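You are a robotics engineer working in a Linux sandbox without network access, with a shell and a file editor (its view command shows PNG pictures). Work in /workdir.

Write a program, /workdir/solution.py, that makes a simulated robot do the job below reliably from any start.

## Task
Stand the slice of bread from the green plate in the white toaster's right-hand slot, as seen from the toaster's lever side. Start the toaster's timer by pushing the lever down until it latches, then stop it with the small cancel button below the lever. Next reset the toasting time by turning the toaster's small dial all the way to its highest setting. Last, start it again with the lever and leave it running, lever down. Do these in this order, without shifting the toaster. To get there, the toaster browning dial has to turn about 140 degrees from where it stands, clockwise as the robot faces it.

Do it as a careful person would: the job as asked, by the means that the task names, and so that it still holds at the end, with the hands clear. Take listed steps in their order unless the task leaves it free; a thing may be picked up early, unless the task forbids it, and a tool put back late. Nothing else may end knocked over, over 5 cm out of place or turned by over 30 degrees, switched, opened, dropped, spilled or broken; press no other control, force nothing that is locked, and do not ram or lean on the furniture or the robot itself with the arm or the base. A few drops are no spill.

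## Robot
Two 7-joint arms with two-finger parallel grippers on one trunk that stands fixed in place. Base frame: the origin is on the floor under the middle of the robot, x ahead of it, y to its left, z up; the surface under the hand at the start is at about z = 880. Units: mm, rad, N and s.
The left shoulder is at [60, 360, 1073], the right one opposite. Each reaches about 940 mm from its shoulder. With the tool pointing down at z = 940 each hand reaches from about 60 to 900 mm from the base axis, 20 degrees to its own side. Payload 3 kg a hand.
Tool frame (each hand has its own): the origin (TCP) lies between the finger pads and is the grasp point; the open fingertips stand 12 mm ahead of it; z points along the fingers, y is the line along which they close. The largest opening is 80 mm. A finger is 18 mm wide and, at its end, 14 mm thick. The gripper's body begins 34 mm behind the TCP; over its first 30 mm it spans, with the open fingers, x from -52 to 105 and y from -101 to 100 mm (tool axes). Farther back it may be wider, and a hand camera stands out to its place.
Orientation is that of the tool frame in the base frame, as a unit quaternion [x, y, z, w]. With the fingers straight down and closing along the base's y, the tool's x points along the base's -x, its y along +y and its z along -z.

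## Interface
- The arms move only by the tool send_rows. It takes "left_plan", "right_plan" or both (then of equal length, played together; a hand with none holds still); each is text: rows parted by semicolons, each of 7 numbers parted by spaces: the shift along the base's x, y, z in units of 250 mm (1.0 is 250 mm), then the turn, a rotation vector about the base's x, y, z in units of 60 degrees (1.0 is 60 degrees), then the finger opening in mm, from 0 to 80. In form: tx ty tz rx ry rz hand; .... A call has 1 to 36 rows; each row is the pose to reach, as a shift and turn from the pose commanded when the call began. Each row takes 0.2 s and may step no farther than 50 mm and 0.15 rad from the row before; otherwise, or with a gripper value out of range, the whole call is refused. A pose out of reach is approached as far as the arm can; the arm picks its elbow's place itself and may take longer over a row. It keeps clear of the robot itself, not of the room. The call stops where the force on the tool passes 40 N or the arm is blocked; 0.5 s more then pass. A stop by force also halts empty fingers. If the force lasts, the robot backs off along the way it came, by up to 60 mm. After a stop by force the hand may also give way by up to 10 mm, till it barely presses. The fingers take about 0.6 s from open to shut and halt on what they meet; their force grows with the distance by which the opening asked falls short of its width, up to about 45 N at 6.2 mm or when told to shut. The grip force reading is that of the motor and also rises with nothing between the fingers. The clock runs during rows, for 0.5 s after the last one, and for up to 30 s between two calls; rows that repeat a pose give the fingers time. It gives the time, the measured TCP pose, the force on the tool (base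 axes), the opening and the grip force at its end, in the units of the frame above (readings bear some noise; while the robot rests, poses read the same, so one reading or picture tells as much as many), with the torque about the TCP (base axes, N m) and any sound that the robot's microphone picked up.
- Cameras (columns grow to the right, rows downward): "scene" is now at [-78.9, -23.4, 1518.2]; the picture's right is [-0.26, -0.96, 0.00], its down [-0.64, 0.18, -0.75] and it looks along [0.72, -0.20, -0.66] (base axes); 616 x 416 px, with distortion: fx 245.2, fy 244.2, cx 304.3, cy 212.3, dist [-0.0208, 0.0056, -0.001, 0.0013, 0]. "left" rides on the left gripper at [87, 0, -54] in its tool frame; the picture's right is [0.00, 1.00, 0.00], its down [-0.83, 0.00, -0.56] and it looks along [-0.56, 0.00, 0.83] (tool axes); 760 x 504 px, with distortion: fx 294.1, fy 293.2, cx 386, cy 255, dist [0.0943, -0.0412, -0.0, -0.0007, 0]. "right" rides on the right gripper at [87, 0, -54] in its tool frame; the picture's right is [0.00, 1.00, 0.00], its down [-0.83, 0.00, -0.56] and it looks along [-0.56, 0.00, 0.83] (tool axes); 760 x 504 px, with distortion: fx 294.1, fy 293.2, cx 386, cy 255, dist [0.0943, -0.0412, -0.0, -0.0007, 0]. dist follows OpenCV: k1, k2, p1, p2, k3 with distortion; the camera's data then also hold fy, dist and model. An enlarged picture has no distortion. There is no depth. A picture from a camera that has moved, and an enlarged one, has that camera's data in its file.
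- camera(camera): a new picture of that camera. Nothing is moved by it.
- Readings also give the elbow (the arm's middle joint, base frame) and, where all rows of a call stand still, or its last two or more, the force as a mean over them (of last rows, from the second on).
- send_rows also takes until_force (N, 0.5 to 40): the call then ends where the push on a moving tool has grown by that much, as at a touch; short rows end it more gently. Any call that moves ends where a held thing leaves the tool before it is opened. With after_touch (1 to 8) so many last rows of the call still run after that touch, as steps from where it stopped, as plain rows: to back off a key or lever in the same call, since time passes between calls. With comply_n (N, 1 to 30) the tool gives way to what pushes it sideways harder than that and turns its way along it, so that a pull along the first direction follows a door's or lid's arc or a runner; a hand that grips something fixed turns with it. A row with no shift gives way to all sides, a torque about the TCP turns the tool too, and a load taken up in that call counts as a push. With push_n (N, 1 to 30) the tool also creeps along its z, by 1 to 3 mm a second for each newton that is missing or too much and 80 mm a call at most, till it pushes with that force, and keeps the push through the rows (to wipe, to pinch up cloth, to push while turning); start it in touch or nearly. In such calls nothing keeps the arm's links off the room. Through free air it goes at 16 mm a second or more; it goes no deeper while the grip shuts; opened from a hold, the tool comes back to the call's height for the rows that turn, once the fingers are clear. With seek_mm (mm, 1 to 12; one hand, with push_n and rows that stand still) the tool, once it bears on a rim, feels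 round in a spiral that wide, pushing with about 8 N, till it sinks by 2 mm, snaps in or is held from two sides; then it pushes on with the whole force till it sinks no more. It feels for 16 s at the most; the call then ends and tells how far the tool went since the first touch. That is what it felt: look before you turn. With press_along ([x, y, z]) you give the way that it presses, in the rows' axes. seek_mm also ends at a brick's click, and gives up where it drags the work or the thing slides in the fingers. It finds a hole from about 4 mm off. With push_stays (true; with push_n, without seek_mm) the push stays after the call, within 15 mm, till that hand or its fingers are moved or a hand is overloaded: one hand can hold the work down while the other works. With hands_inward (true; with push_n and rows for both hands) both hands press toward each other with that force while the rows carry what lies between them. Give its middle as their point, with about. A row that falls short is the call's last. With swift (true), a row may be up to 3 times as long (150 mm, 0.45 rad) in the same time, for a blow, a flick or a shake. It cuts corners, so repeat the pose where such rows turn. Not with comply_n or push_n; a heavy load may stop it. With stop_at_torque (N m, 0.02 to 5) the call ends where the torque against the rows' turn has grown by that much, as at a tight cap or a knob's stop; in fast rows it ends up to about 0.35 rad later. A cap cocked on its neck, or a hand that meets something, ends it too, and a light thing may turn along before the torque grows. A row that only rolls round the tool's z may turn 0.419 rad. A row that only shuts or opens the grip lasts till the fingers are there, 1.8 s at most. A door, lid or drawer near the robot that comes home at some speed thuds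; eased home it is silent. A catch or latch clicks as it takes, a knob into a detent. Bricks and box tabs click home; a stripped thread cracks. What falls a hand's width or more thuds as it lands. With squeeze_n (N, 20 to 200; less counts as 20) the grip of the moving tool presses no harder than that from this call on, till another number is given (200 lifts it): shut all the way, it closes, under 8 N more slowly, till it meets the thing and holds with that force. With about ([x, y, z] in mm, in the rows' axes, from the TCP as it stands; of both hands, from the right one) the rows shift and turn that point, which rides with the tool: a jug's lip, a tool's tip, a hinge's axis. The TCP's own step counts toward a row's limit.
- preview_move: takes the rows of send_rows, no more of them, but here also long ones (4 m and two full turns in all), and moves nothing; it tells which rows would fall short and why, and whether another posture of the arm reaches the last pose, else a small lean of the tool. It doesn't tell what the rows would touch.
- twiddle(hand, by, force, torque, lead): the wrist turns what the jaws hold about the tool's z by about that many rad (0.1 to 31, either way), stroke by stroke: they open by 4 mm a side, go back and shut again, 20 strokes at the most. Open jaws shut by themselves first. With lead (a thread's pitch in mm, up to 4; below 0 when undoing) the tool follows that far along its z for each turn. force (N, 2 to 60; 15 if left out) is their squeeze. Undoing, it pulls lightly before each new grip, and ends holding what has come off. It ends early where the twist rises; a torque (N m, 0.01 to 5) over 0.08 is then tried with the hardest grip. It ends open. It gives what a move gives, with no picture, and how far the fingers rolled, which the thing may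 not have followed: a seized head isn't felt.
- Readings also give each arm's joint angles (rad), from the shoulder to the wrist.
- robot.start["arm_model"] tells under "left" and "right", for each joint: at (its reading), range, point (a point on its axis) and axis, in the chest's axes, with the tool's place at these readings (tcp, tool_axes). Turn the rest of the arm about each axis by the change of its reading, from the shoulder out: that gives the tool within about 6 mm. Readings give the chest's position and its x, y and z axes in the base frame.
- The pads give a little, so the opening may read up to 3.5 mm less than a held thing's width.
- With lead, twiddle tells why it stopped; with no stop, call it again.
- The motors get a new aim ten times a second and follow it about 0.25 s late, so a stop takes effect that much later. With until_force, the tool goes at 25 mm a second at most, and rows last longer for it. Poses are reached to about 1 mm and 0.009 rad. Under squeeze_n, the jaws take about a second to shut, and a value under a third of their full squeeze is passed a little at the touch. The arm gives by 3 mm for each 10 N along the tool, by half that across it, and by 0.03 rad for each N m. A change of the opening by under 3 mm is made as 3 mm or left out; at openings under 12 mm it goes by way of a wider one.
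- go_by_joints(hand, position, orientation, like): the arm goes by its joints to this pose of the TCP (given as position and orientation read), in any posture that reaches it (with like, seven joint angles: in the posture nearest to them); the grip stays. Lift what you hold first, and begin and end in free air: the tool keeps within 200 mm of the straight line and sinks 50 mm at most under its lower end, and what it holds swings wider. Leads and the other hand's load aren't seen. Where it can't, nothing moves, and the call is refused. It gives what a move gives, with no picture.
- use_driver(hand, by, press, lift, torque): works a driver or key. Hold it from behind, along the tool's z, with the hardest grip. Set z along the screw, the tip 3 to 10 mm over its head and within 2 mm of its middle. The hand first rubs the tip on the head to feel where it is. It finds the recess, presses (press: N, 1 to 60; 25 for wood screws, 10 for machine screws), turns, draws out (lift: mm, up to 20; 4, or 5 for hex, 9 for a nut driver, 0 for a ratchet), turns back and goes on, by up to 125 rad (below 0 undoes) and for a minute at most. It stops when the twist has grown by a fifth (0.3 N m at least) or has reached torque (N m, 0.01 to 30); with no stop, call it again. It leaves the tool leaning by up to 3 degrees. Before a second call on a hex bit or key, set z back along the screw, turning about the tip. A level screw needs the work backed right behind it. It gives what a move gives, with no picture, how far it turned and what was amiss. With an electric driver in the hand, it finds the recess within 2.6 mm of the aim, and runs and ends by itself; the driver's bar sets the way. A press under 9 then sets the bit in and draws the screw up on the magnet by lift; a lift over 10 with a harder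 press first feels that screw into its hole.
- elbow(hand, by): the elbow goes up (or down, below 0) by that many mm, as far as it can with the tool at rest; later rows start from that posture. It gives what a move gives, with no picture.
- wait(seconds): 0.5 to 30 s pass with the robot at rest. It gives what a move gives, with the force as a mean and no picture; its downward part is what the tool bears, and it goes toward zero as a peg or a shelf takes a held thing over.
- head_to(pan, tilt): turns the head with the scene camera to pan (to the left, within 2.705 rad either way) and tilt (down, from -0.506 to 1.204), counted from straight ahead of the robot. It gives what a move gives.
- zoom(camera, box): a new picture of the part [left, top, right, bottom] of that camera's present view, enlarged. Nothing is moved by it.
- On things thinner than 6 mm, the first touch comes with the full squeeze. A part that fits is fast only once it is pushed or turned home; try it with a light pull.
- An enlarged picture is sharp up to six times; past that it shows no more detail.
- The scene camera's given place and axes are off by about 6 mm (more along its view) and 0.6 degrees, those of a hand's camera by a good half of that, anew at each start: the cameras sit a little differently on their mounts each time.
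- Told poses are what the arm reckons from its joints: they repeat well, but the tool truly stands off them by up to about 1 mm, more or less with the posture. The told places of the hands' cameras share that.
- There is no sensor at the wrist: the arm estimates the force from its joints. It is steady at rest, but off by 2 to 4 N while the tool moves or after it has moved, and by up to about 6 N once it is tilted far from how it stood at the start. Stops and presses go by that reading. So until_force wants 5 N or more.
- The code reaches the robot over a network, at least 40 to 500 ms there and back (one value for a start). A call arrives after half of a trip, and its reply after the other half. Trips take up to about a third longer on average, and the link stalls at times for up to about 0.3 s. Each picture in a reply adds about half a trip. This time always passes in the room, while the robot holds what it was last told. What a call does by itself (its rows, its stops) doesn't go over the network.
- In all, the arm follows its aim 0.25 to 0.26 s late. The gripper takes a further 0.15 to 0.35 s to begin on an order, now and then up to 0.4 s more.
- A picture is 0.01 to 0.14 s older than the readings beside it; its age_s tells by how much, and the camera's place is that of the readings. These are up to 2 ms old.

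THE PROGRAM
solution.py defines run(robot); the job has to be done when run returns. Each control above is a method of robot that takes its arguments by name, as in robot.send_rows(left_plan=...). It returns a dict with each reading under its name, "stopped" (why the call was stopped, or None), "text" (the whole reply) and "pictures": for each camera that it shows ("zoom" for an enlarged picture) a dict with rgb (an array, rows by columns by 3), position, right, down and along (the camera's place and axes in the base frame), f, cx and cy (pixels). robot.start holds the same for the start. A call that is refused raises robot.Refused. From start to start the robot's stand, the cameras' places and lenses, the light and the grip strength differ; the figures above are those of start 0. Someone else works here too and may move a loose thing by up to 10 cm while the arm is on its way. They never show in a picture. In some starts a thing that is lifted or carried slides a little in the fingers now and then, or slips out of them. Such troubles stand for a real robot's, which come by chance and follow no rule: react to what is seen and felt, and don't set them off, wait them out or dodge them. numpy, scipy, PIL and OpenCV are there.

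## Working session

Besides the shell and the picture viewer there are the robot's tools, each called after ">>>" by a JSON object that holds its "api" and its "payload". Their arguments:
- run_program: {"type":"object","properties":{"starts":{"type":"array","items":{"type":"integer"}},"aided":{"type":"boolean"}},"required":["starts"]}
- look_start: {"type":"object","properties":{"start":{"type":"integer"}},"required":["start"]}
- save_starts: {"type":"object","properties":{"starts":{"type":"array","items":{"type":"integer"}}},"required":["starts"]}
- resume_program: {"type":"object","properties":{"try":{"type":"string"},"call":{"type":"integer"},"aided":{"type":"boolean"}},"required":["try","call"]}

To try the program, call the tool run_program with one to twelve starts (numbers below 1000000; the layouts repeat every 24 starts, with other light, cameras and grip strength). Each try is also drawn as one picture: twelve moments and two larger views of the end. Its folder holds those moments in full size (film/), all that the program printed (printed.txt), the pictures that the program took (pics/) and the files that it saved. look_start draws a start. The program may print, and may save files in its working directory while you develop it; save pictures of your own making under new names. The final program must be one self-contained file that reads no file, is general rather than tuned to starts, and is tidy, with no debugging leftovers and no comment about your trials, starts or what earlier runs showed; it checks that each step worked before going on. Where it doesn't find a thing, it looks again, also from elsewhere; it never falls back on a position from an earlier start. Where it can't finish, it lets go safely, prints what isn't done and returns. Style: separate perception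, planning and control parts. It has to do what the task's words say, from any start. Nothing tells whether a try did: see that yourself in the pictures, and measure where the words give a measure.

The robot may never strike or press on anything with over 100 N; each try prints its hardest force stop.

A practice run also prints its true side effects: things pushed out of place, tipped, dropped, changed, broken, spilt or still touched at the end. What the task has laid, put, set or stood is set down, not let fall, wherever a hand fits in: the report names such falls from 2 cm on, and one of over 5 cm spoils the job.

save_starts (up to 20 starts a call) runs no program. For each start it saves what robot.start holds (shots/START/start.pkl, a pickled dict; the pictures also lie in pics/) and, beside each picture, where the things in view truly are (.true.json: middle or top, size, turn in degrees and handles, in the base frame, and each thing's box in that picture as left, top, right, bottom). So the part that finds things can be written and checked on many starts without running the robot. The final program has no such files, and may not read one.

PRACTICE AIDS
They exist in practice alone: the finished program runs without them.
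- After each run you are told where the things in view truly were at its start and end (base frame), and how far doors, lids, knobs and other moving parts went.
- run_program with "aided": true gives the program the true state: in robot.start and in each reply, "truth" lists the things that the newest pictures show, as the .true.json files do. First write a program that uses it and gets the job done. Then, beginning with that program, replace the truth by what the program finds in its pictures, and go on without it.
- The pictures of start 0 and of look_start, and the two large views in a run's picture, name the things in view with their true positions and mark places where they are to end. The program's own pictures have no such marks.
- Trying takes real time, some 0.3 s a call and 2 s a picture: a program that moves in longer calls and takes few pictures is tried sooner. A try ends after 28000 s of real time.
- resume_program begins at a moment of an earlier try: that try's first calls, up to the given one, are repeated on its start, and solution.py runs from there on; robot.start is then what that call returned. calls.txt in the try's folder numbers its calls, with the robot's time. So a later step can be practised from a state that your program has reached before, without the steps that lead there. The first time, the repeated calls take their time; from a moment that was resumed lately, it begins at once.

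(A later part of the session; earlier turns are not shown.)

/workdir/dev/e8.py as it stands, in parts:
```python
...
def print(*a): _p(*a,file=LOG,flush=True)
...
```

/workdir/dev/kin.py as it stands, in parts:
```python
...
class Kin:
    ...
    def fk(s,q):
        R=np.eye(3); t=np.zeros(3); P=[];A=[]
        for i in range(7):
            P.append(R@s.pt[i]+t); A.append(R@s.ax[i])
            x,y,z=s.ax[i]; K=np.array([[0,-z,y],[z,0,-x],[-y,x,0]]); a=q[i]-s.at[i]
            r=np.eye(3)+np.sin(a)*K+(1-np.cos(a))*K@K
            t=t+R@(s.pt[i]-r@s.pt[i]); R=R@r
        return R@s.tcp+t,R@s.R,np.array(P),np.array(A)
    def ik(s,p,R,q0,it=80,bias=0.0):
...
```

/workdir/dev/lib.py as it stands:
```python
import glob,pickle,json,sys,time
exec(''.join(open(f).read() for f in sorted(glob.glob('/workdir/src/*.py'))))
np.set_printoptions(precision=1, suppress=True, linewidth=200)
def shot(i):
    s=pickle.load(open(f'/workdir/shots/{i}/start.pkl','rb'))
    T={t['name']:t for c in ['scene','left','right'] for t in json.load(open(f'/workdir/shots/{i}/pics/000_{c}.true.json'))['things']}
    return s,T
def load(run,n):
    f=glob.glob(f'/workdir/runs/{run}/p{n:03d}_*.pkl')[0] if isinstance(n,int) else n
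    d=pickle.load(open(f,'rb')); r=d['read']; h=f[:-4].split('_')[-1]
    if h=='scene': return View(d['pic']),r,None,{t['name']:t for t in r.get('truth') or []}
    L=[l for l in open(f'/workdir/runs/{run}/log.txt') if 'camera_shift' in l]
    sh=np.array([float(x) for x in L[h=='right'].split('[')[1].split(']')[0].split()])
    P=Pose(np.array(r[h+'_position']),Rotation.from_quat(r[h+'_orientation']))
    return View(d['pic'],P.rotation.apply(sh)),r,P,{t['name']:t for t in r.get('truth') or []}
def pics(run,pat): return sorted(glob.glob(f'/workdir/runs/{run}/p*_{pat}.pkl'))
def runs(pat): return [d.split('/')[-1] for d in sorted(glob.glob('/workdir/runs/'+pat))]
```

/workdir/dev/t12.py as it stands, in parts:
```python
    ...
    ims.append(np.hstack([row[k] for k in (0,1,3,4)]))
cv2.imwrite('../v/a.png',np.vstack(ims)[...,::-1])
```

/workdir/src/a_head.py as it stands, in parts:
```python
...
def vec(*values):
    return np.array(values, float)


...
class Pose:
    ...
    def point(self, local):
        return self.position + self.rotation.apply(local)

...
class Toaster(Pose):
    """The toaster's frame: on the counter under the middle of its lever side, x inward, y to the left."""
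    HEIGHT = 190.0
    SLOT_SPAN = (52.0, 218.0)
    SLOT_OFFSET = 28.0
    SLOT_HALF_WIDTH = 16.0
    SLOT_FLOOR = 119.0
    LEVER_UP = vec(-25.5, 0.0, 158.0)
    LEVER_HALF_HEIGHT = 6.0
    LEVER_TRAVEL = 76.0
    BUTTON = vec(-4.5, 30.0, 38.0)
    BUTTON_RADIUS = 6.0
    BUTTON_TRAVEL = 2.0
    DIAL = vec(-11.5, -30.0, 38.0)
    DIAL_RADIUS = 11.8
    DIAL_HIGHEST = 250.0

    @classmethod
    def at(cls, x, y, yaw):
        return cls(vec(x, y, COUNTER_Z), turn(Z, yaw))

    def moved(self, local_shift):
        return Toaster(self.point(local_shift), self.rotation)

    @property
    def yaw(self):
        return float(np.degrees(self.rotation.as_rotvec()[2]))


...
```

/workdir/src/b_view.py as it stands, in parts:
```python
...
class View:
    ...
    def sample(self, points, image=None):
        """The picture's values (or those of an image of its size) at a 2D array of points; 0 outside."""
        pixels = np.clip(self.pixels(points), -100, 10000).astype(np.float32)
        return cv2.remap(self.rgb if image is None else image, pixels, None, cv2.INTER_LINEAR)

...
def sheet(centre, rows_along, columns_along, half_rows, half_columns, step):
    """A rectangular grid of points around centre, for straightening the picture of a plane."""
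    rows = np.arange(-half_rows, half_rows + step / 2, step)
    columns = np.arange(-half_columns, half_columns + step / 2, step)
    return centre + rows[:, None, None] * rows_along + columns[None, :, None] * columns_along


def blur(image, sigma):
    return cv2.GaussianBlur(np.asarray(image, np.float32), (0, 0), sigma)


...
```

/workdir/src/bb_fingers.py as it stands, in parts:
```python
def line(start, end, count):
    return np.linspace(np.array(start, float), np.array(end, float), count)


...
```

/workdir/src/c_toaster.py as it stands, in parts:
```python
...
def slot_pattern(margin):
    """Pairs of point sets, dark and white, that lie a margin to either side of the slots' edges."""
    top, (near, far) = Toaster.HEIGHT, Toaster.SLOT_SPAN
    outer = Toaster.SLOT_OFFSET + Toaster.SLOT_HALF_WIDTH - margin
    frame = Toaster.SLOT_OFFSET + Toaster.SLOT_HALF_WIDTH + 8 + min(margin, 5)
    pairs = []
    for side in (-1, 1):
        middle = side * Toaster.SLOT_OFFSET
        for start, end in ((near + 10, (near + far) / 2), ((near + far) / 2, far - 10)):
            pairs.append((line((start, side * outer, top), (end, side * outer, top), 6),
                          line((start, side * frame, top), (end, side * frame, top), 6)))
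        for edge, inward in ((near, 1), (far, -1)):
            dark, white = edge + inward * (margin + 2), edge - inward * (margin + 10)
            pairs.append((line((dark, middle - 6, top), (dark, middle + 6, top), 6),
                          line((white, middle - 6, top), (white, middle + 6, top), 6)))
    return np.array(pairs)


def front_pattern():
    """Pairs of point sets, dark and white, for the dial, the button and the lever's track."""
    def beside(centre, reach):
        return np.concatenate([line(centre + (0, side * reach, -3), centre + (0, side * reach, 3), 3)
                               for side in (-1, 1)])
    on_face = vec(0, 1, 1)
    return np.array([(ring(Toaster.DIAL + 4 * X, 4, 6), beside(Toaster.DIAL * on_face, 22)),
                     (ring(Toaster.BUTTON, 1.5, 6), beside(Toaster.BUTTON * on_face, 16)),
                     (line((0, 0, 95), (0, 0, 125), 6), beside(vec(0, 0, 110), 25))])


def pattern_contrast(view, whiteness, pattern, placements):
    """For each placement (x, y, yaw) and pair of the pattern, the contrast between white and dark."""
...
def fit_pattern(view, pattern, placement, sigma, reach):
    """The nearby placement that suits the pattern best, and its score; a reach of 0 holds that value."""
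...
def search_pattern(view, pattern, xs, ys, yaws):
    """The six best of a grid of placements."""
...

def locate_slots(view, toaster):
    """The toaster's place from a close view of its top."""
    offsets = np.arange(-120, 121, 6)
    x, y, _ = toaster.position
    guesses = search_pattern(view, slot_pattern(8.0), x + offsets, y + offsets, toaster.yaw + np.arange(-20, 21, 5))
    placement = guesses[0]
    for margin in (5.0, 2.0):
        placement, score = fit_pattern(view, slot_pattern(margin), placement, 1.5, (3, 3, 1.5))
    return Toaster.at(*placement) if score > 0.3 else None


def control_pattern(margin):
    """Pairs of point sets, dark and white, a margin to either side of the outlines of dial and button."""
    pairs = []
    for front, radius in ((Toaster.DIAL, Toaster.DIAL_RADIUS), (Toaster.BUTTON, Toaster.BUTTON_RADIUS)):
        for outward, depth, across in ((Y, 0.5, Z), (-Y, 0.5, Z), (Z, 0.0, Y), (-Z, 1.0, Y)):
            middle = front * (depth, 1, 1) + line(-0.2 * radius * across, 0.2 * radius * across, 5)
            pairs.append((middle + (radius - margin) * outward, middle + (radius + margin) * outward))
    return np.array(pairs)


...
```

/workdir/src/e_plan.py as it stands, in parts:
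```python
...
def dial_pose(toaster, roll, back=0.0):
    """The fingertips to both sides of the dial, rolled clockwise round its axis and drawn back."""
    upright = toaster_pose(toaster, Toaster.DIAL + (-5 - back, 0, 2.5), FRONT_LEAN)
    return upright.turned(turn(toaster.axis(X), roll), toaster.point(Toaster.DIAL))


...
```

```bash
cd /workdir/dev; cat > t16.py <<'E'
from lib import *
import lib
from kin import Kin
np.set_printoptions(precision=2)
s,T=shot(14); K=Kin(s,'left')
def cond(q):
    t,r,P,A=K.fk(q); J=np.r_[np.cross(A,t-P).T/300,A.T]; return np.linalg.svd(J)[1][-1]
lib.FRONT_LEAN=41
for (x,y) in ((667.5,60),(717.5,60),(667.5,110),(717.5,110)):
    t=Toaster.at(x,y,0); print('toaster',x,y)
    for q0 in ([0.079,0.429,0.497,2.063,-1.651,0.538,1.955],[-0.717,0.84,1.279,2.204,-2.021,0.878,1.78],[-1.0,1.1,1.5,2.2,-2.1,1.1,1.6],[-1.2,1.4,1.7,2.2,-2.2,1.3,1.4]):
        q=np.array(q0); o=[]
        for roll in (0,-7,-14,7,14):
            p=dial_pose(t,roll,0); q,e=K.ik(p.position,p.rotation,q); P=K.fk(q)[2]
            o.append(f'{roll}: q6 {q[5]:.2f} q7 {q[6]:.2f} c {cond(q):.2f}')
            if roll==0: el=P[3]
        print('  ',' | '.join(o),'elbow',el.round())
E
python t16.py; sed -n '66,76p' ../runs/014_start14/calls.txt | cut -c1-300; grep -n "dial" ../runs/014_start15/log.txt | cut -c1-170
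```

```text
toaster 667.5 60
   0: q6 0.49 q7 1.77 c 0.29 | -7: q6 0.37 q7 1.91 c 0.24 | -14: q6 0.29 q7 2.08 c 0.21 | 7: q6 0.61 q7 1.67 c 0.34 | 14: q6 0.73 q7 1.58 c 0.39 elbow [ 274.  311. 1315.]
   0: q6 0.96 q7 1.69 c 0.46 | -7: q6 0.87 q7 1.77 c 0.43 | -14: q6 0.78 q7 1.85 c 0.40 | 7: q6 1.04 q7 1.63 c 0.48 | 14: q6 1.13 q7 1.56 c 0.49 elbow [ 334.  424. 1239.]
   0: q6 1.17 q7 1.61 c 0.52 | -7: q6 1.09 q7 1.67 c 0.50 | -14: q6 1.00 q7 1.72 c 0.47 | 7: q6 1.25 q7 1.56 c 0.53 | 14: q6 1.34 q7 1.50 c 0.53 elbow [ 352.  460. 1178.]
   0: q6 1.37 q7 1.51 c 0.56 | -7: q6 1.28 q7 1.55 c 0.55 | -14: q6 1.19 q7 1.60 c 0.53 | 7: q6 1.45 q7 1.47 c 0.56 | 14: q6 1.53 q7 1.42 c 0.56 elbow [ 362.  479. 1109.]
toaster 717.5 60
   0: q6 0.50 q7 1.65 c 0.30 | -7: q6 0.38 q7 1.76 c 0.25 | -14: q6 0.26 q7 1.90 c 0.20 | 7: q6 0.60 q7 1.56 c 0.34 | 14: q6 0.72 q7 1.48 c 0.38 elbow [ 299.  311. 1289.]
   0: q6 0.94 q7 1.59 c 0.45 | -7: q6 0.84 q7 1.66 c 0.42 | -14: q6 0.75 q7 1.73 c 0.39 | 7: q6 1.02 q7 1.52 c 0.46 | 14: q6 1.11 q7 1.46 c 0.47 elbow [ 348.  414. 1216.]
   0: q6 1.13 q7 1.51 c 0.50 | -7: q6 1.04 q7 1.57 c 0.48 | -14: q6 0.96 q7 1.62 c 0.46 | 7: q6 1.21 q7 1.46 c 0.51 | 14: q6 1.30 q7 1.41 c 0.51 elbow [ 362.  445. 1161.]
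   0: q6 1.31 q7 1.42 c 0.54 | -7: q6 1.22 q7 1.46 c 0.53 | -14: q6 1.14 q7 1.51 c 0.51 | 7: q6 1.39 q7 1.38 c 0.54 | 14: q6 1.47 q7 1.33 c 0.53 elbow [ 369.  461. 1100.]
toaster 667.5 110
   0: q6 0.40 q7 1.80 c 0.25 | -7: q6 0.29 q7 1.95 c 0.21 | -14: q6 0.30 q7 2.08 c 0.21 | 7: q6 0.60 q7 1.69 c 0.33 | 14: q6 0.72 q7 1.60 c 0.38 elbow [ 262.  328. 1327.]
   0: q6 0.90 q7 1.68 c 0.44 | -7: q6 0.81 q7 1.75 c 0.41 | -14: q6 0.72 q7 1.83 c 0.38 | 7: q6 0.97 q7 1.62 c 0.46 | 14: q6 1.06 q7 1.56 c 0.49 elbow [ 316.  457. 1250.]
   0: q6 1.13 q7 1.59 c 0.51 | -7: q6 1.04 q7 1.64 c 0.49 | -14: q6 0.95 q7 1.69 c 0.46 | 7: q6 1.20 q7 1.54 c 0.53 | 14: q6 1.29 q7 1.49 c 0.54 elbow [ 334.  499. 1184.]
   0: q6 1.33 q7 1.47 c 0.56 | -7: q6 1.24 q7 1.51 c 0.55 | -14: q6 1.16 q7 1.55 c 0.52 | 7: q6 1.41 q7 1.44 c 0.57 | 14: q6 1.49 q7 1.39 c 0.57 elbow [ 342.  521. 1110.]
toaster 717.5 110
   0: q6 0.41 q7 1.66 c 0.26 | -7: q6 0.29 q7 1.78 c 0.21 | -14: q6 0.18 q7 1.94 c 0.17 | 7: q6 0.51 q7 1.57 c 0.30 | 14: q6 0.63 q7 1.49 c 0.35 elbow [ 290.  330. 1303.]
   0: q6 0.88 q7 1.58 c 0.43 | -7: q6 0.78 q7 1.64 c 0.40 | -14: q6 0.69 q7 1.71 c 0.37 | 7: q6 0.96 q7 1.52 c 0.45 | 14: q6 1.05 q7 1.46 c 0.47 elbow [ 334.  446. 1228.]
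   0: q6 1.09 q7 1.49 c 0.50 | -7: q6 1.00 q7 1.54 c 0.47 | -14: q6 0.91 q7 1.59 c 0.44 | 7: q6 1.16 q7 1.45 c 0.51 | 14: q6 1.25 q7 1.40 c 0.52 elbow [ 347.  483. 1169.]
   0: q6 1.28 q7 1.39 c 0.55 | -7: q6 1.19 q7 1.43 c 0.53 | -14: q6 1.11 q7 1.46 c 0.51 | 7: q6 1.36 q7 1.35 c 0.55 | 14: q6 1.44 q7 1.31 c 0.55 elbow [ 352.  502. 1101.]
66 130.0 s send_rows
67 131.3 s send_rows
68 132.9 s send_rows
69 133.3 s camera
70 135.2 s send_rows
71 135.6 s camera
72 136.2 s zoom
73 138.1 s send_rows
74 139.5 s send_rows
75 141.0 s send_rows
106:69 read_dial send left 4 t 114.6 [614.7, 81.9, 921.0] F [1.3, 0.3, -0.4] w 33.9 0.1 
107:70 read_dial camera left [('bread', 793.0, 77.0, 1053.0, ''), ('aster', 802.0, 110.0, 975.0, '')]
108:71 read_dial zoom left [('bread', 793.0, 77.0, 1053.0, ''), ('aster', 802.0, 110.0, 975.0, '')]
109:   > dial_setting 91.0
110:72 turn_dial send left 4 t 116.1 [631.6, 81.5, 920.8] F [0.6, 0.0, 0.3] w 33.9 0.0 
111:73 turn_dial send left 7 t 118.0 [649.6, 80.8, 920.5] F [2.5, 1.2, -0.6] w 33.9 0.1 
112:74 turn_dial send left 3 t 119.6 [649.5, 80.8, 920.5] F [2.3, 1.4, -0.7] w 22.9 20.7 
113:75 turn_dial send left 7 t 121.5 [649.3, 79.6, 920.6] F [2.2, 2.0, -1.4] w 22.9 20.5 
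114:76 turn_dial send left 3 t 122.9 [649.3, 79.7, 920.6] F [2.5, 1.8, -1.3] w 33.9 0.0 
115:77 turn_dial send left 6 t 124.6 [649.3, 80.8, 921.4] F [3.1, 0.2, -0.9] w 33.9 0.0 
116:78 turn_dial send left 3 t 126.0 [649.4, 80.9, 920.1] F [2.9, 1.0, -0.9] w 22.9 20.6 
117:79 turn_dial send left 7 t 127.9 [649.3, 79.8, 920.3] F [2.4, 3.5, -1.1] w 22.9 20.6  heard: click
118:80 turn_dial send left 3 t 129.5 [649.3, 79.9, 920.3] F [2.6, 2.1, -1.2] w 33.9 0.1 
119:81 turn_dial send left 6 t 131.2 [649.5, 80.8, 920.4] F [1.2, 0.6, 0.7] w 33.9 0.0 
120:82 turn_dial send left 3 t 132.6 [649.5, 80.8, 920.3] F [1.9, 0.9, 0.1] w 22.9 21.0 
121:83 turn_dial send left 7 t 134.5 [649.0, 79.9, 920.3] F [2.9, 2.6, -1.6] w 22.9 20.3 
122:84 turn_dial send left 3 t 135.9 [649.0, 80.0, 920.3] F [3.3, 2.5, -1.8] w 33.9 0.0 
123:85 turn_dial send left 6 t 137.6 [649.9, 81.0, 920.9] F [2.9, 0.8, -0.4] w 33.9 0.0 
124:86 turn_dial send left 3 t 139.0 [649.9, 80.7, 920.7] F [3.0, 0.6, -0.1] w 23.2 21.1 
125:87 turn_dial send left 7 t 140.9 [649.6, 79.5, 920.8] F [3.1, 2.0, -2.0] w 22.9 21.0  heard: click
126:88 turn_dial send left 3 t 142.3 [649.6, 79.6, 920.8] F [2.9, 1.5, -2.1] w 33.9 0.0 
127:89 turn_dial send left 6 t 144.0 [649.6, 80.9, 921.0] F [2.8, 0.0, 0.0] w 33.9 0.0 
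128:90 turn_dial send left 3 t 145.5 [649.6, 80.4, 920.1] F [3.3, 0.9, 0.7] w 22.9 21.3 
129:91 turn_dial send left 7 t 147.5 [649.1, 79.8, 920.4] F [2.4, 1.9, -0.4] w 22.9 21.0 
130:92 turn_dial send left 3 t 149.0 [649.1, 79.9, 920.4] F [3.2, 1.8, -0.2] w 33.9 0.1 
131:93 turn_dial send left 6 t 150.8 [649.3, 80.9, 920.3] F [2.4, 0.5, -0.5] w 33.9 0.1 
132:94 turn_dial send left 3 t 152.5 [649.3, 80.8, 920.3] F [1.8, 0.7, -0.7] w 23.2 20.8 
133:95 turn_dial send left 7 t 154.7 [649.2, 80.0, 919.8] F [0.1, 1.9, -0.9] w 22.9 20.1  heard: click
134:96 turn_dial send left 3 t 156.3 [649.3, 79.7, 920.5] F [4.2, 1.4, -1.7] w 33.9 0.1 
135:97 turn_dial send left 1 t 157.0 [631.7, 80.7, 920.4] F [2.2, 0.5, -0.7] w 33.9 0.0 
136:98 read_dial send left 2 t 158.0 [614.9, 80.6, 921.0] F [2.2, 1.0, -0.9] w 33.9 0.1 
137:99 read_dial camera left [('bread', 793.0, 77.0, 1053.0, ''), ('aster', 802.0, 110.0, 975.0, '')]
138:100 read_dial zoom left [('bread', 793.0, 77.0, 1053.0, ''), ('aster', 802.0, 110.0, 975.0, '')]
139:   > dial_setting 257.0
140:101 turn_dial send left 4 t 159.5 [576.9, 113.9, 992.5] F [3.6, 0.9, -1.7] w 33.9 0.1 
```

```bash
cd /workdir; for r in runs/01[0-4]_*; do echo $r; grep -h -B1 "locate_slots" $r/log.txt | grep -v '^--' | sed -e 's/camera left.*aster., \([0-9.]*\), \([0-9.]*\).*/ true \1 \2/' | paste - - | cut -c1-120; done
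```

```text
runs/010_start1
runs/010_start10
runs/010_start2
runs/010_start3
runs/010_start4
runs/010_start5
runs/010_start6
runs/010_start7
runs/010_start8
runs/010_start9
runs/011_start11
  File "solution.py", line 779, in survey	    self.toaster = locate_slots(self.left.view(), self.toaster)
runs/011_start12
  File "solution.py", line 779, in survey	    self.toaster = locate_slots(self.left.view(), self.toaster)
runs/012_start11
3 survey camera left [(' bread', [516.0, -60.0, 898.0], ''), ('oaster', [802.0, 110.0, 975.0], ''), (' lever', [771.0, 1
runs/013_start11
3 survey camera left [(' bread', [516.0, -60.0, 898.0], ''), ('oaster', [802.0, 110.0, 975.0], ''), (' lever', [771.0, 1
runs/013_start12
3 survey camera left [(' bread', [516.0, -109.0, 898.0], ''), ('oaster', [802.0, 60.0, 975.0], ''), (' lever', [771.0, 6
runs/013_start13
3 survey camera left [(' bread', [516.0, -60.0, 898.0], ''), ('oaster', [802.0, 110.0, 975.0], ''), (' lever', [771.0, 1
runs/013_start18
3 survey camera left [(' bread', [516.0, -110.0, 898.0], ''), ('oaster', [802.0, 60.0, 975.0], ''), (' lever', [771.0, 6
runs/014_start14
3 survey  true 802.0 60.0	   > locate_slots toaster [663.9  60. ] -0.4
37 insert  true 802.0 60.0	   > locate_slots toaster [666.2  59.4] -0.9
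50 find_controls  true 802.0 60.0	   > locate_slots toaster [664.3  52.6] 1.7
runs/014_start15
3 survey  true 802.0 110.0	   > locate_slots toaster [664.8 111. ] -0.6
37 insert  true 802.0 110.0	   > locate_slots toaster [668.4 109.3] 0.0
49 find_controls  true 802.0 110.0	   > locate_slots toaster [663.3 112.4] -2.7
runs/014_start16
3 survey  true 802.0 60.0	   > locate_slots toaster [664.8  60.2] -0.9
36 insert  true 802.0 60.0	   > locate_slots toaster [668.3  49.9] 1.8
54 find_controls  true 802.0 60.0	   > locate_slots toaster [666.3  51.3] 0.5
```

```bash
cd /workdir; cat dev/pm.py; python dev/pm.py 2 760 014_start16:3,36,54 014_start14:50; sed -n '/^3[5-9] /,/^56 /p' runs/014_start16/log.txt | cut -c1-170
```

```text
import sys,glob,pickle,cv2,numpy as np
# pm.py cols width dir:n,n,n ...
cols,w=int(sys.argv[1]),int(sys.argv[2]); ims=[]
for a in sys.argv[3:]:
    d,ns=a.split(':')
    for dd in sorted(glob.glob(f'/workdir/runs/{d}')):
      for n in ns.split(','):
        for f in sorted(glob.glob(f'{dd}/p{int(n):03d}_*.pkl' if n.isdigit() else f'{dd}/p*_{n}.pkl')):
            im=np.ascontiguousarray(pickle.load(open(f,'rb'))['pic']['rgb'][...,::-1]); s=min(w/im.shape[1],w*.67/im.shape[0])
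            im=cv2.resize(im,None,fx=s,fy=s,interpolation=cv2.INTER_AREA)
            cv2.putText(im,f.split('start')[-1][:-4],(3,12),0,.42,(0,255,255),1); ims.append(im)
h=max(i.shape[0] for i in ims); rows=(len(ims)+cols-1)//cols
W=np.zeros((h*rows,w*cols,3),np.uint8)
for k,im in enumerate(ims): W[k//cols*h:k//cols*h+im.shape[0],k%cols*w:k%cols*w+im.shape[1]]=im
cv2.imwrite('/workdir/v/a.png',W)
35 insert send left 15 t 67.1 [634.3, 60.2, 1187.6] F [-3.2, 0.2, -1.0] w 4.6 1.9 
36 insert camera left [('bread', 637.0, 59.0, 1123.0, ''), ('aster', 802.0, 60.0, 975.0, '')]
   > locate_slots toaster [668.3  49.9] 1.8
37 insert send left 13 t 70.6 [793.4, 25.8, 1187.8] F [-1.8, -0.2, 0.1] w 4.6 0.8 
38 steady_offset camera left [('bread', 790.0, 35.0, 1126.0, ''), ('aster', 802.0, 60.0, 975.0, '')]
   > hanging_offset -7.5
39 steady_offset camera left [('bread', 790.0, 35.0, 1126.0, ''), ('aster', 802.0, 60.0, 975.0, '')]
   > hanging_offset -8.0
40 insert send left 7 t 72.9 [793.9, 33.7, 1149.7] F [0.6, 1.1, -0.3] w 4.6 0.4 
41 insert send left 8 t 75.1 [794.0, 26.1, 1099.5] F [-1.2, 2.0, 3.6] w 4.6 1.3 
42 insert camera left [('bread', 796.0, 18.0, 1083.0, ''), ('aster', 802.0, 60.0, 975.0, '')]
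   > hanging_offset None
43 insert send left 7 t 77.4 [794.3, 26.0, 1187.7] F [-1.3, 1.3, -0.3] w 4.6 1.0 
44 steady_offset camera left [('bread', 797.0, 23.0, 1129.0, ''), ('aster', 802.0, 60.0, 975.0, '')]
   > hanging_offset -10.5
45 steady_offset camera left [('bread', 796.0, 23.0, 1128.0, ''), ('aster', 802.0, 60.0, 975.0, '')]
   > hanging_offset -10.0
46 insert send left 8 t 79.9 [794.1, 35.7, 1150.0] F [-2.0, 0.7, -0.6] w 4.6 1.5 
47 insert send left 8 t 82.1 [794.1, 25.6, 1098.9] F [-3.0, 0.4, 0.6] w 4.6 1.1 
48 insert camera left [('bread', 796.0, 30.0, 1046.0, ''), ('aster', 802.0, 60.0, 975.0, '')]
   > hanging_offset -0.5
49 insert send left 3 t 84.2 [794.0, 25.6, 1098.8] F [-2.8, 0.2, 0.0] w 59.6 0.1 
50 insert send left 3 t 85.4 [794.2, 25.7, 1155.1] F [-2.1, 1.6, -1.2] w 59.6 0.0 
51 insert send left 4 t 86.8 [699.6, 23.0, 1194.8] F [-1.4, -0.8, -2.7] w 79.8 0.0 
52 insert camera left [('bread', 789.0, 31.0, 1052.0, ''), ('aster', 802.0, 60.0, 975.0, '')]
   > stands_in_right_slot True
53 find_controls send left 4 t 88.3 [618.0, 48.4, 1225.3] F [0.8, 0.8, 0.0] w 79.8 0.0 
54 find_controls camera left [('bread', 789.0, 31.0, 1052.0, ''), ('aster', 802.0, 60.0, 975.0, '')]
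   > locate_slots toaster [666.3  51.3] 0.5
55 find_controls send left 12 t 91.6 [575.8, 50.2, 991.8] F [-2.4, 0.6, -1.7] w 79.8 0.1 
56 find_controls camera left [('bread', 789.0, 31.0, 1052.0, ''), ('aster', 802.0, 60.0, 975.0, '')]
```

View /workdir/v/a.png

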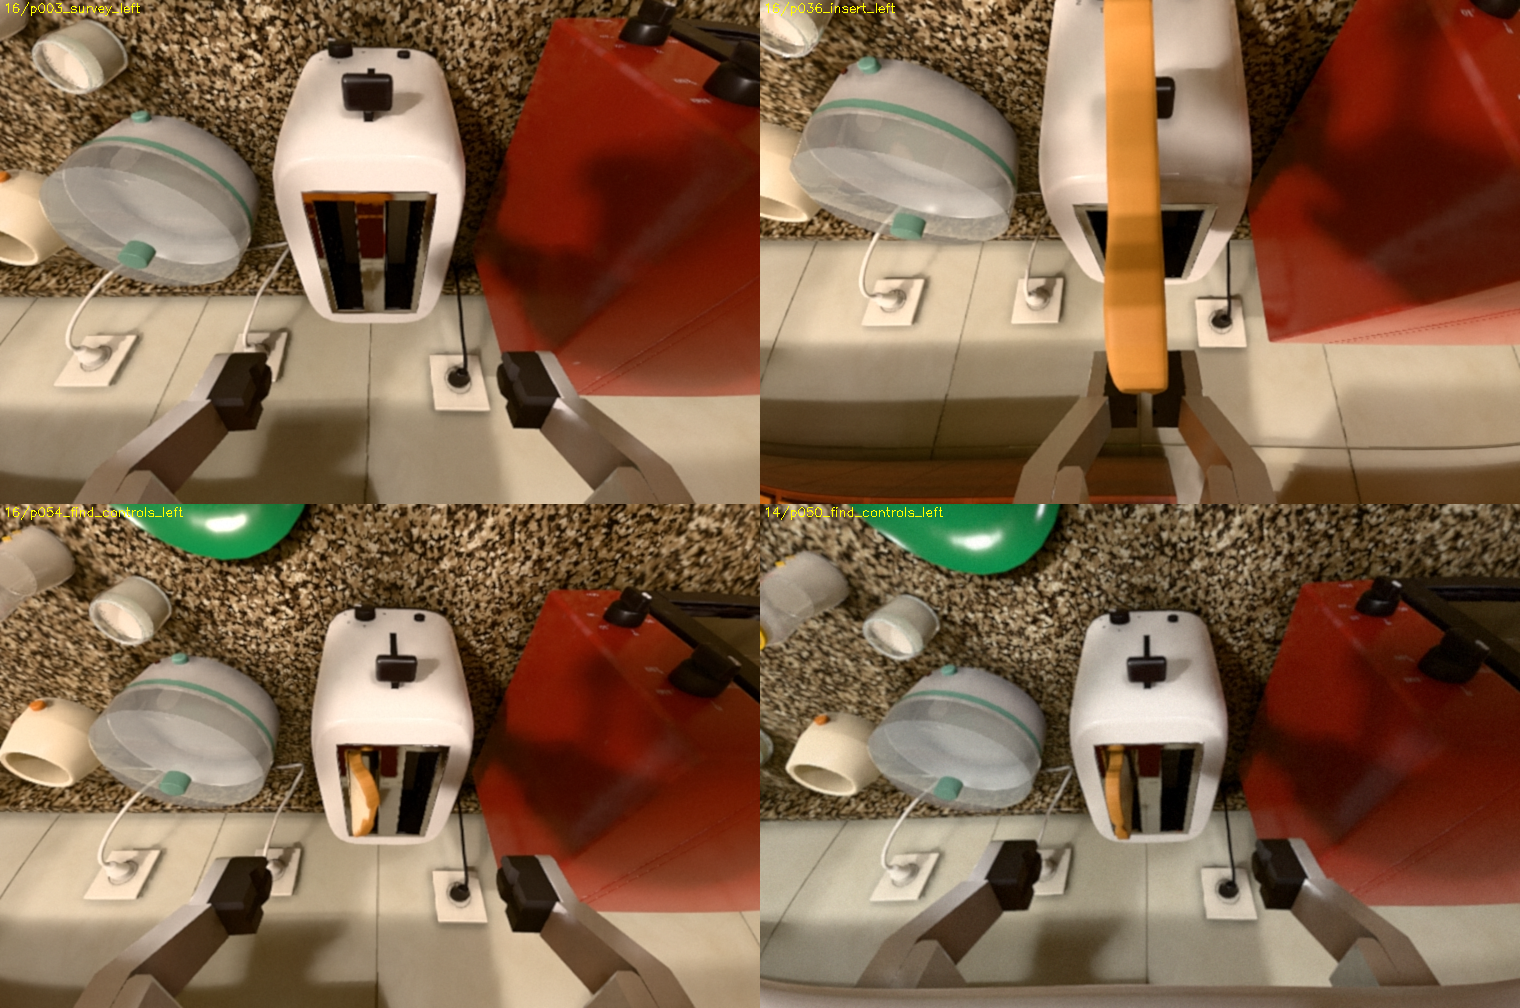

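```bash
cd /workdir/dev; cat > t17.py <<'E'
from lib import *
ims=[]
for run in runs('01[2-4]_*'):
    for pat in ('survey_left','insert_left','find_controls_left'):
        fs=pics(run,pat)
        if not fs: continue
        v,r,P,T=load(run,fs[0]); c=T['toaster']['centre']
        if P.position[2]<1150 or (pat=='insert_left' and P.position[0]>c[0]-150): continue
        t=Toaster.at(c[0]-134.5,c[1],0)
        g=sheet(t.point(vec(135,0,190)),-X,-Y,120,90,0.6)
        im=v.sample(g).astype(np.uint8)[...,::-1].copy()
        for yy in (-52,-44,44,52): 
            u=int((90-yy)/.6); im[::12,u]=(0,255,0)
        for xx in (44,52,218,226):
            u=int((255-xx)/.6); im[u,::12]=(0,255,0)
        cv2.putText(im,run[-7:]+pat[:6],(3,12),0,.42,(0,255,255),1)
        ims.append(im)
print(len(ims))
while len(ims)%5: ims.append(ims[0]*0)
cv2.imwrite('../v/a.png',np.vstack([np.hstack(ims[i:i+5]) for i in range(0,len(ims),5)])[:1210])
E
python t17.py
```

```text
14
```

View /workdir/v/a.png

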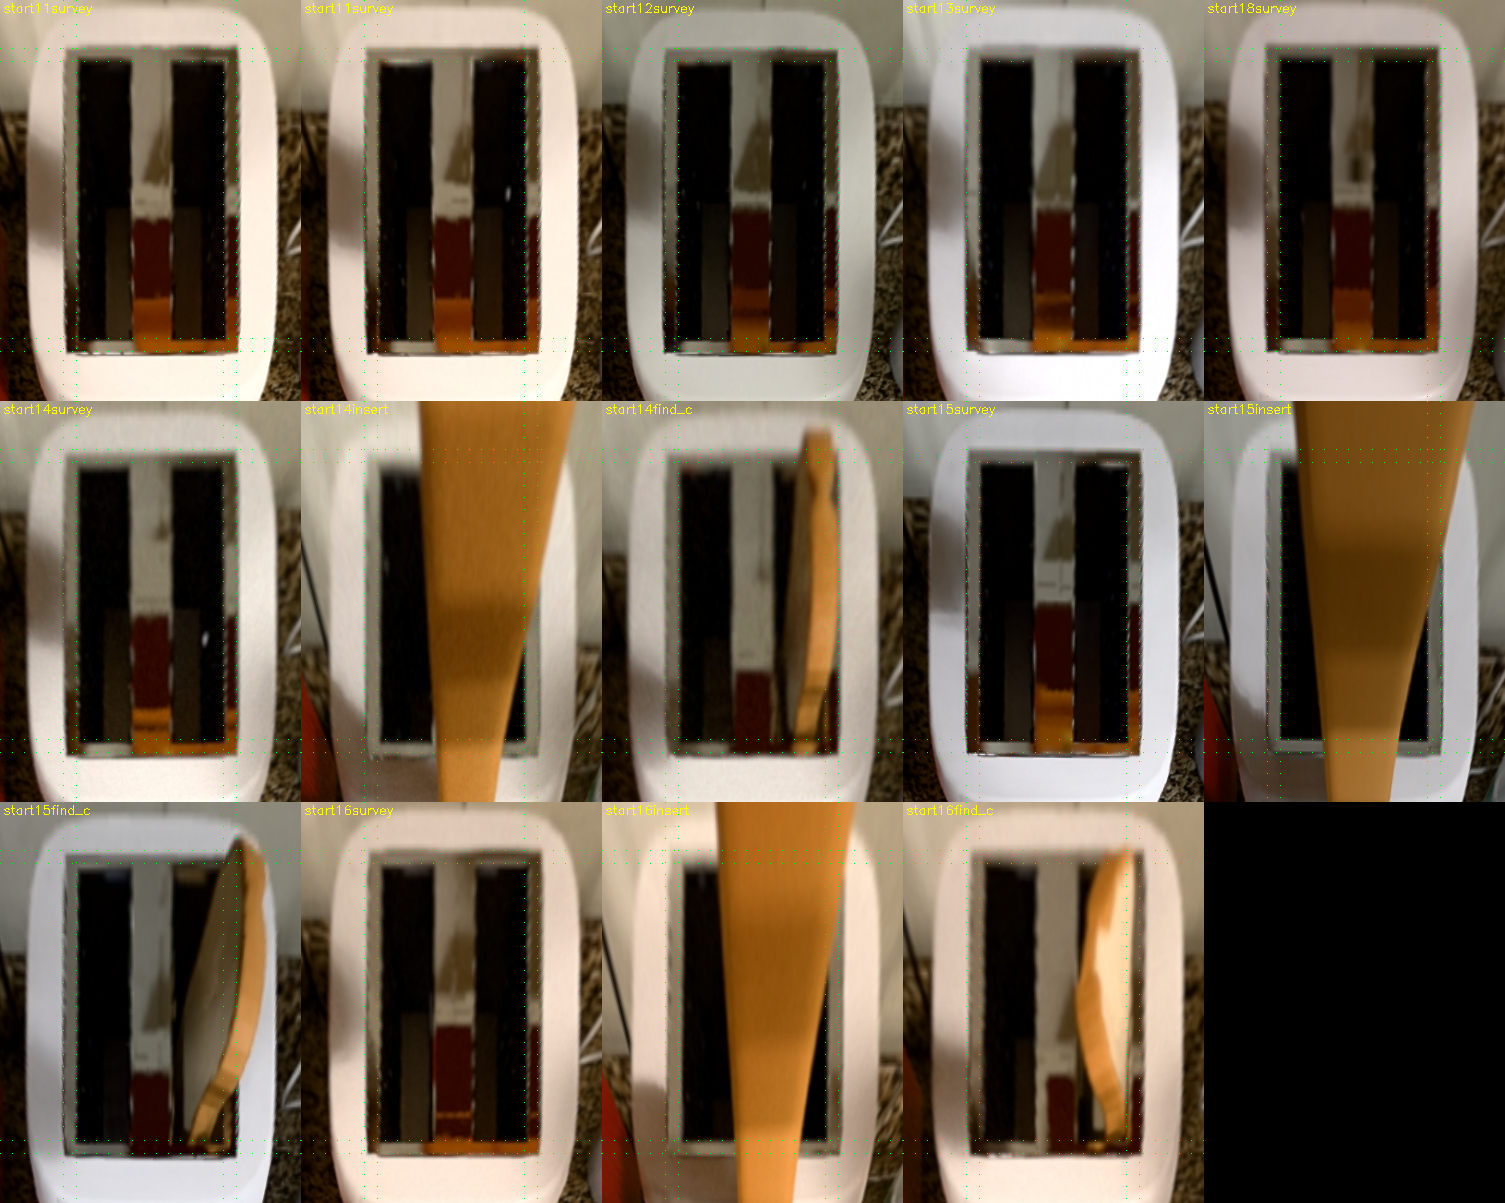

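```bash
cd /workdir; python - <<'E'
import re
p='src/c_toaster.py'; s=open(p).read()
s=s.replace('''def front_pattern():''','''def frame_pattern(margin):
    """Pairs of point sets, darker and lighter, across both borders of the metal frame round the slots."""
    near, far = Toaster.SLOT_SPAN
    side = Toaster.SLOT_OFFSET + Toaster.SLOT_HALF_WIDTH
    stops = np.linspace(near + 4, far - 4, 6)
    edges = [((a, sign * side), (b, sign * side), sign * Y) for a, b in zip(stops, stops[1:]) for sign in (-1, 1)]
    edges += [((end, sign * 18), (end, sign * 38), outward) for end, outward in ((near, -X), (far, X))
              for sign in (-1, 1)]
    return np.array([[line((*start, Toaster.HEIGHT), (*end, Toaster.HEIGHT), 6) + (border + step) * outward
                      for step in (-margin, margin)]
                     for start, end, outward in edges for border in (0, Toaster.SLOT_FRAME)])


def front_pattern():''')
s=s.replace("Toaster.SLOT_HALF_WIDTH + 8 + min","Toaster.SLOT_HALF_WIDTH + Toaster.SLOT_FRAME + min")
old=s[s.index("def locate_slots"):s.index("def control_pattern")]
new='''def locate_slots(view, toaster):
    """The toaster's place from a close view of its top."""
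    x, y, yaw = *toaster.position[:2], toaster.yaw
    for pattern, reach, step, swing in ((slot_pattern(8.0), 120, 6, 20), (frame_pattern(2.5), 18, 1.5, 5)):
        offsets = np.arange(-reach, reach + 1, step)
        x, y, yaw = search_pattern(view, pattern, x + offsets, y + offsets, yaw + np.linspace(-swing, swing, 11))[0]
    placement, score = fit_pattern(view, frame_pattern(1.5), vec(x, y, yaw), 0.8, (1, 1, 0.5))
    return Toaster.at(*placement) if score > MINS else None


'''
s=s.replace(old,new)
open(p,'w').write(s)
p='src/a_head.py'; s=open(p).read()
s=s.replace("    SLOT_FLOOR = 119.0\n","    SLOT_FRAME = 8.0\n    SLOT_FLOOR = 119.0\n"); open(p,'w').write(s)
E
cd dev; cat > t18.py <<'E'
from lib import *
import lib
lib.MINS=0
rng=np.random.default_rng(0)
for run in runs('01[2-4]_*'):
    for pat in ('survey_left','insert_left','find_controls_left'):
        fs=pics(run,pat)
        if not fs: continue
        v,r,P,T=load(run,fs[0]); c=T['toaster']['centre']
        if P.position[2]<1150 or (pat=='insert_left' and P.position[0]>c[0]-150): continue
        t=Toaster.at(c[0]-134.5,c[1],0); o=[]
        for k in range(3):
            t0=time.time(); g=locate_slots(v,Toaster.at(*(t.position[:2]+rng.normal(0,15,2)),rng.normal(0,2)))
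            sc=pattern_contrast(v,blur(v.rgb.min(-1),.8)+1,frame_pattern(1.5),vec(*g.position[:2],g.yaw)).mean()
            o.append(f'{(g.position-t.position)[:2]} {g.yaw:.1f} s{sc:.2f}')
        off=[pattern_contrast(v,blur(v.rgb.min(-1),.8)+1,frame_pattern(1.5),vec(*t.position[:2],0)+d).mean() for d in ((0,0,0),(0,5,0),(0,-8,0),(0,15,0),(15,0,0))]
        print(run,pat[:6],' | '.join(o),round(time.time()-t0,1),np.round(off,2).tolist())
E
python t18.py
```

```text
012_start11 survey [-0.9 -0.9] 0.2 s0.42 | [-0.9 -0.9] 0.2 s0.42 | [-0.9 -0.8] 0.1 s0.42 0.4 [0.38999998569488525, 0.05000000074505806, 0.23999999463558197, 0.05000000074505806, 0.2800000011920929]
013_start11 survey [-1.2 -1. ] 0.3 s0.41 | [-1.1 -1. ] 0.3 s0.41 | [-1.1 -1. ] 0.3 s0.41 0.4 [0.38999998569488525, 0.029999999329447746, 0.23999999463558197, 0.03999999910593033, 0.28999999165534973]
013_start12 survey [-1.3  1.5] -0.0 s0.40 | [-1.3  1.6] -0.1 s0.40 | [-1.2  1.5] -0.0 s0.40 0.4 [0.25999999046325684, 0.07000000029802322, 0.23000000417232513, 0.07000000029802322, 0.17000000178813934]
013_start13 survey [-0.3  0.5] 0.0 s0.39 | [-0.7  0.5] 0.1 s0.39 | [-0.5  0.3] 0.1 s0.39 0.4 [0.3799999952316284, 0.03999999910593033, 0.25999999046325684, 0.05000000074505806, 0.27000001072883606]
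013_start18 survey [-0.3  1.1] 0.2 s0.39 | [-0.2  1.1] 0.2 s0.39 | [-0.2  1.1] 0.2 s0.39 0.4 [0.28999999165534973, 0.10999999940395355, 0.23000000417232513, 0.05999999865889549, 0.18000000715255737]
014_start14 survey [-2.5 -1. ] 0.4 s0.33 | [-2.5 -1.1] 0.4 s0.33 | [-2.5 -0.9] 0.3 s0.33 0.4 [0.30000001192092896, 0.03999999910593033, 0.18000000715255737, 0.019999999552965164, 0.2199999988079071]
014_start14 insert [-1.6  0.1] -0.7 s0.22 | [-1.5  0.4] -0.7 s0.22 | [-1.6  0. ] -0.6 s0.22 0.4 [0.18000000715255737, 0.029999999329447746, 0.10999999940395355, -0.0, 0.14000000059604645]
014_start14 find_c [-1.7  0.6] -0.4 s0.24 | [-1.5  0.4] -0.4 s0.24 | [-1.5  0.4] -0.3 s0.24 0.4 [0.2199999988079071, 0.05999999865889549, 0.18000000715255737, 0.05999999865889549, 0.15000000596046448]
014_start15 survey [-1.8  0.2] -0.1 s0.43 | [-1.9  0.4] -0.2 s0.43 | [-1.9  0.2] -0.1 s0.43 0.4 [0.4000000059604645, 0.03999999910593033, 0.25, 0.03999999910593033, 0.30000001192092896]
014_start15 insert [-0.2  0.8] -0.5 s0.28 | [-0.3  0.9] -0.5 s0.28 | [-0.2  0.7] -0.4 s0.28 0.4 [0.27000001072883606, 0.029999999329447746, 0.18000000715255737, 0.0, 0.2199999988079071]
014_start15 find_c [-1.8  0.5] -0.4 s0.23 | [-1.9  0.6] -0.4 s0.23 | [-1.8  0.5] -0.4 s0.23 0.4 [0.2199999988079071, 0.05999999865889549, 0.17000000178813934, 0.05999999865889549, 0.11999999731779099]
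014_start16 survey [-0.9 -0.9] -0.2 s0.40 | [-0.9 -0.9] -0.1 s0.40 | [-1.  -0.9] -0.1 s0.40 0.4 [0.30000001192092896, 0.09000000357627869, 0.18000000715255737, 0.03999999910593033, 0.20999999344348907]
014_start16 insert [0.2 0.4] -1.1 s0.26 | [-0.2  0.3] -1.0 s0.26 | [0.3 0.4] -1.1 s0.26 0.4 [0.1599999964237213, 0.03999999910593033, 0.07999999821186066, -0.0, 0.11999999731779099]
014_start16 find_c [-0.1 -0.7] -0.5 s0.23 | [-0.1 -0.7] -0.5 s0.23 | [-0.1 -0.8] -0.5 s0.23 0.4 [0.1599999964237213, 0.03999999910593033, 0.12999999523162842, 0.07000000029802322, 0.05999999865889549]
```

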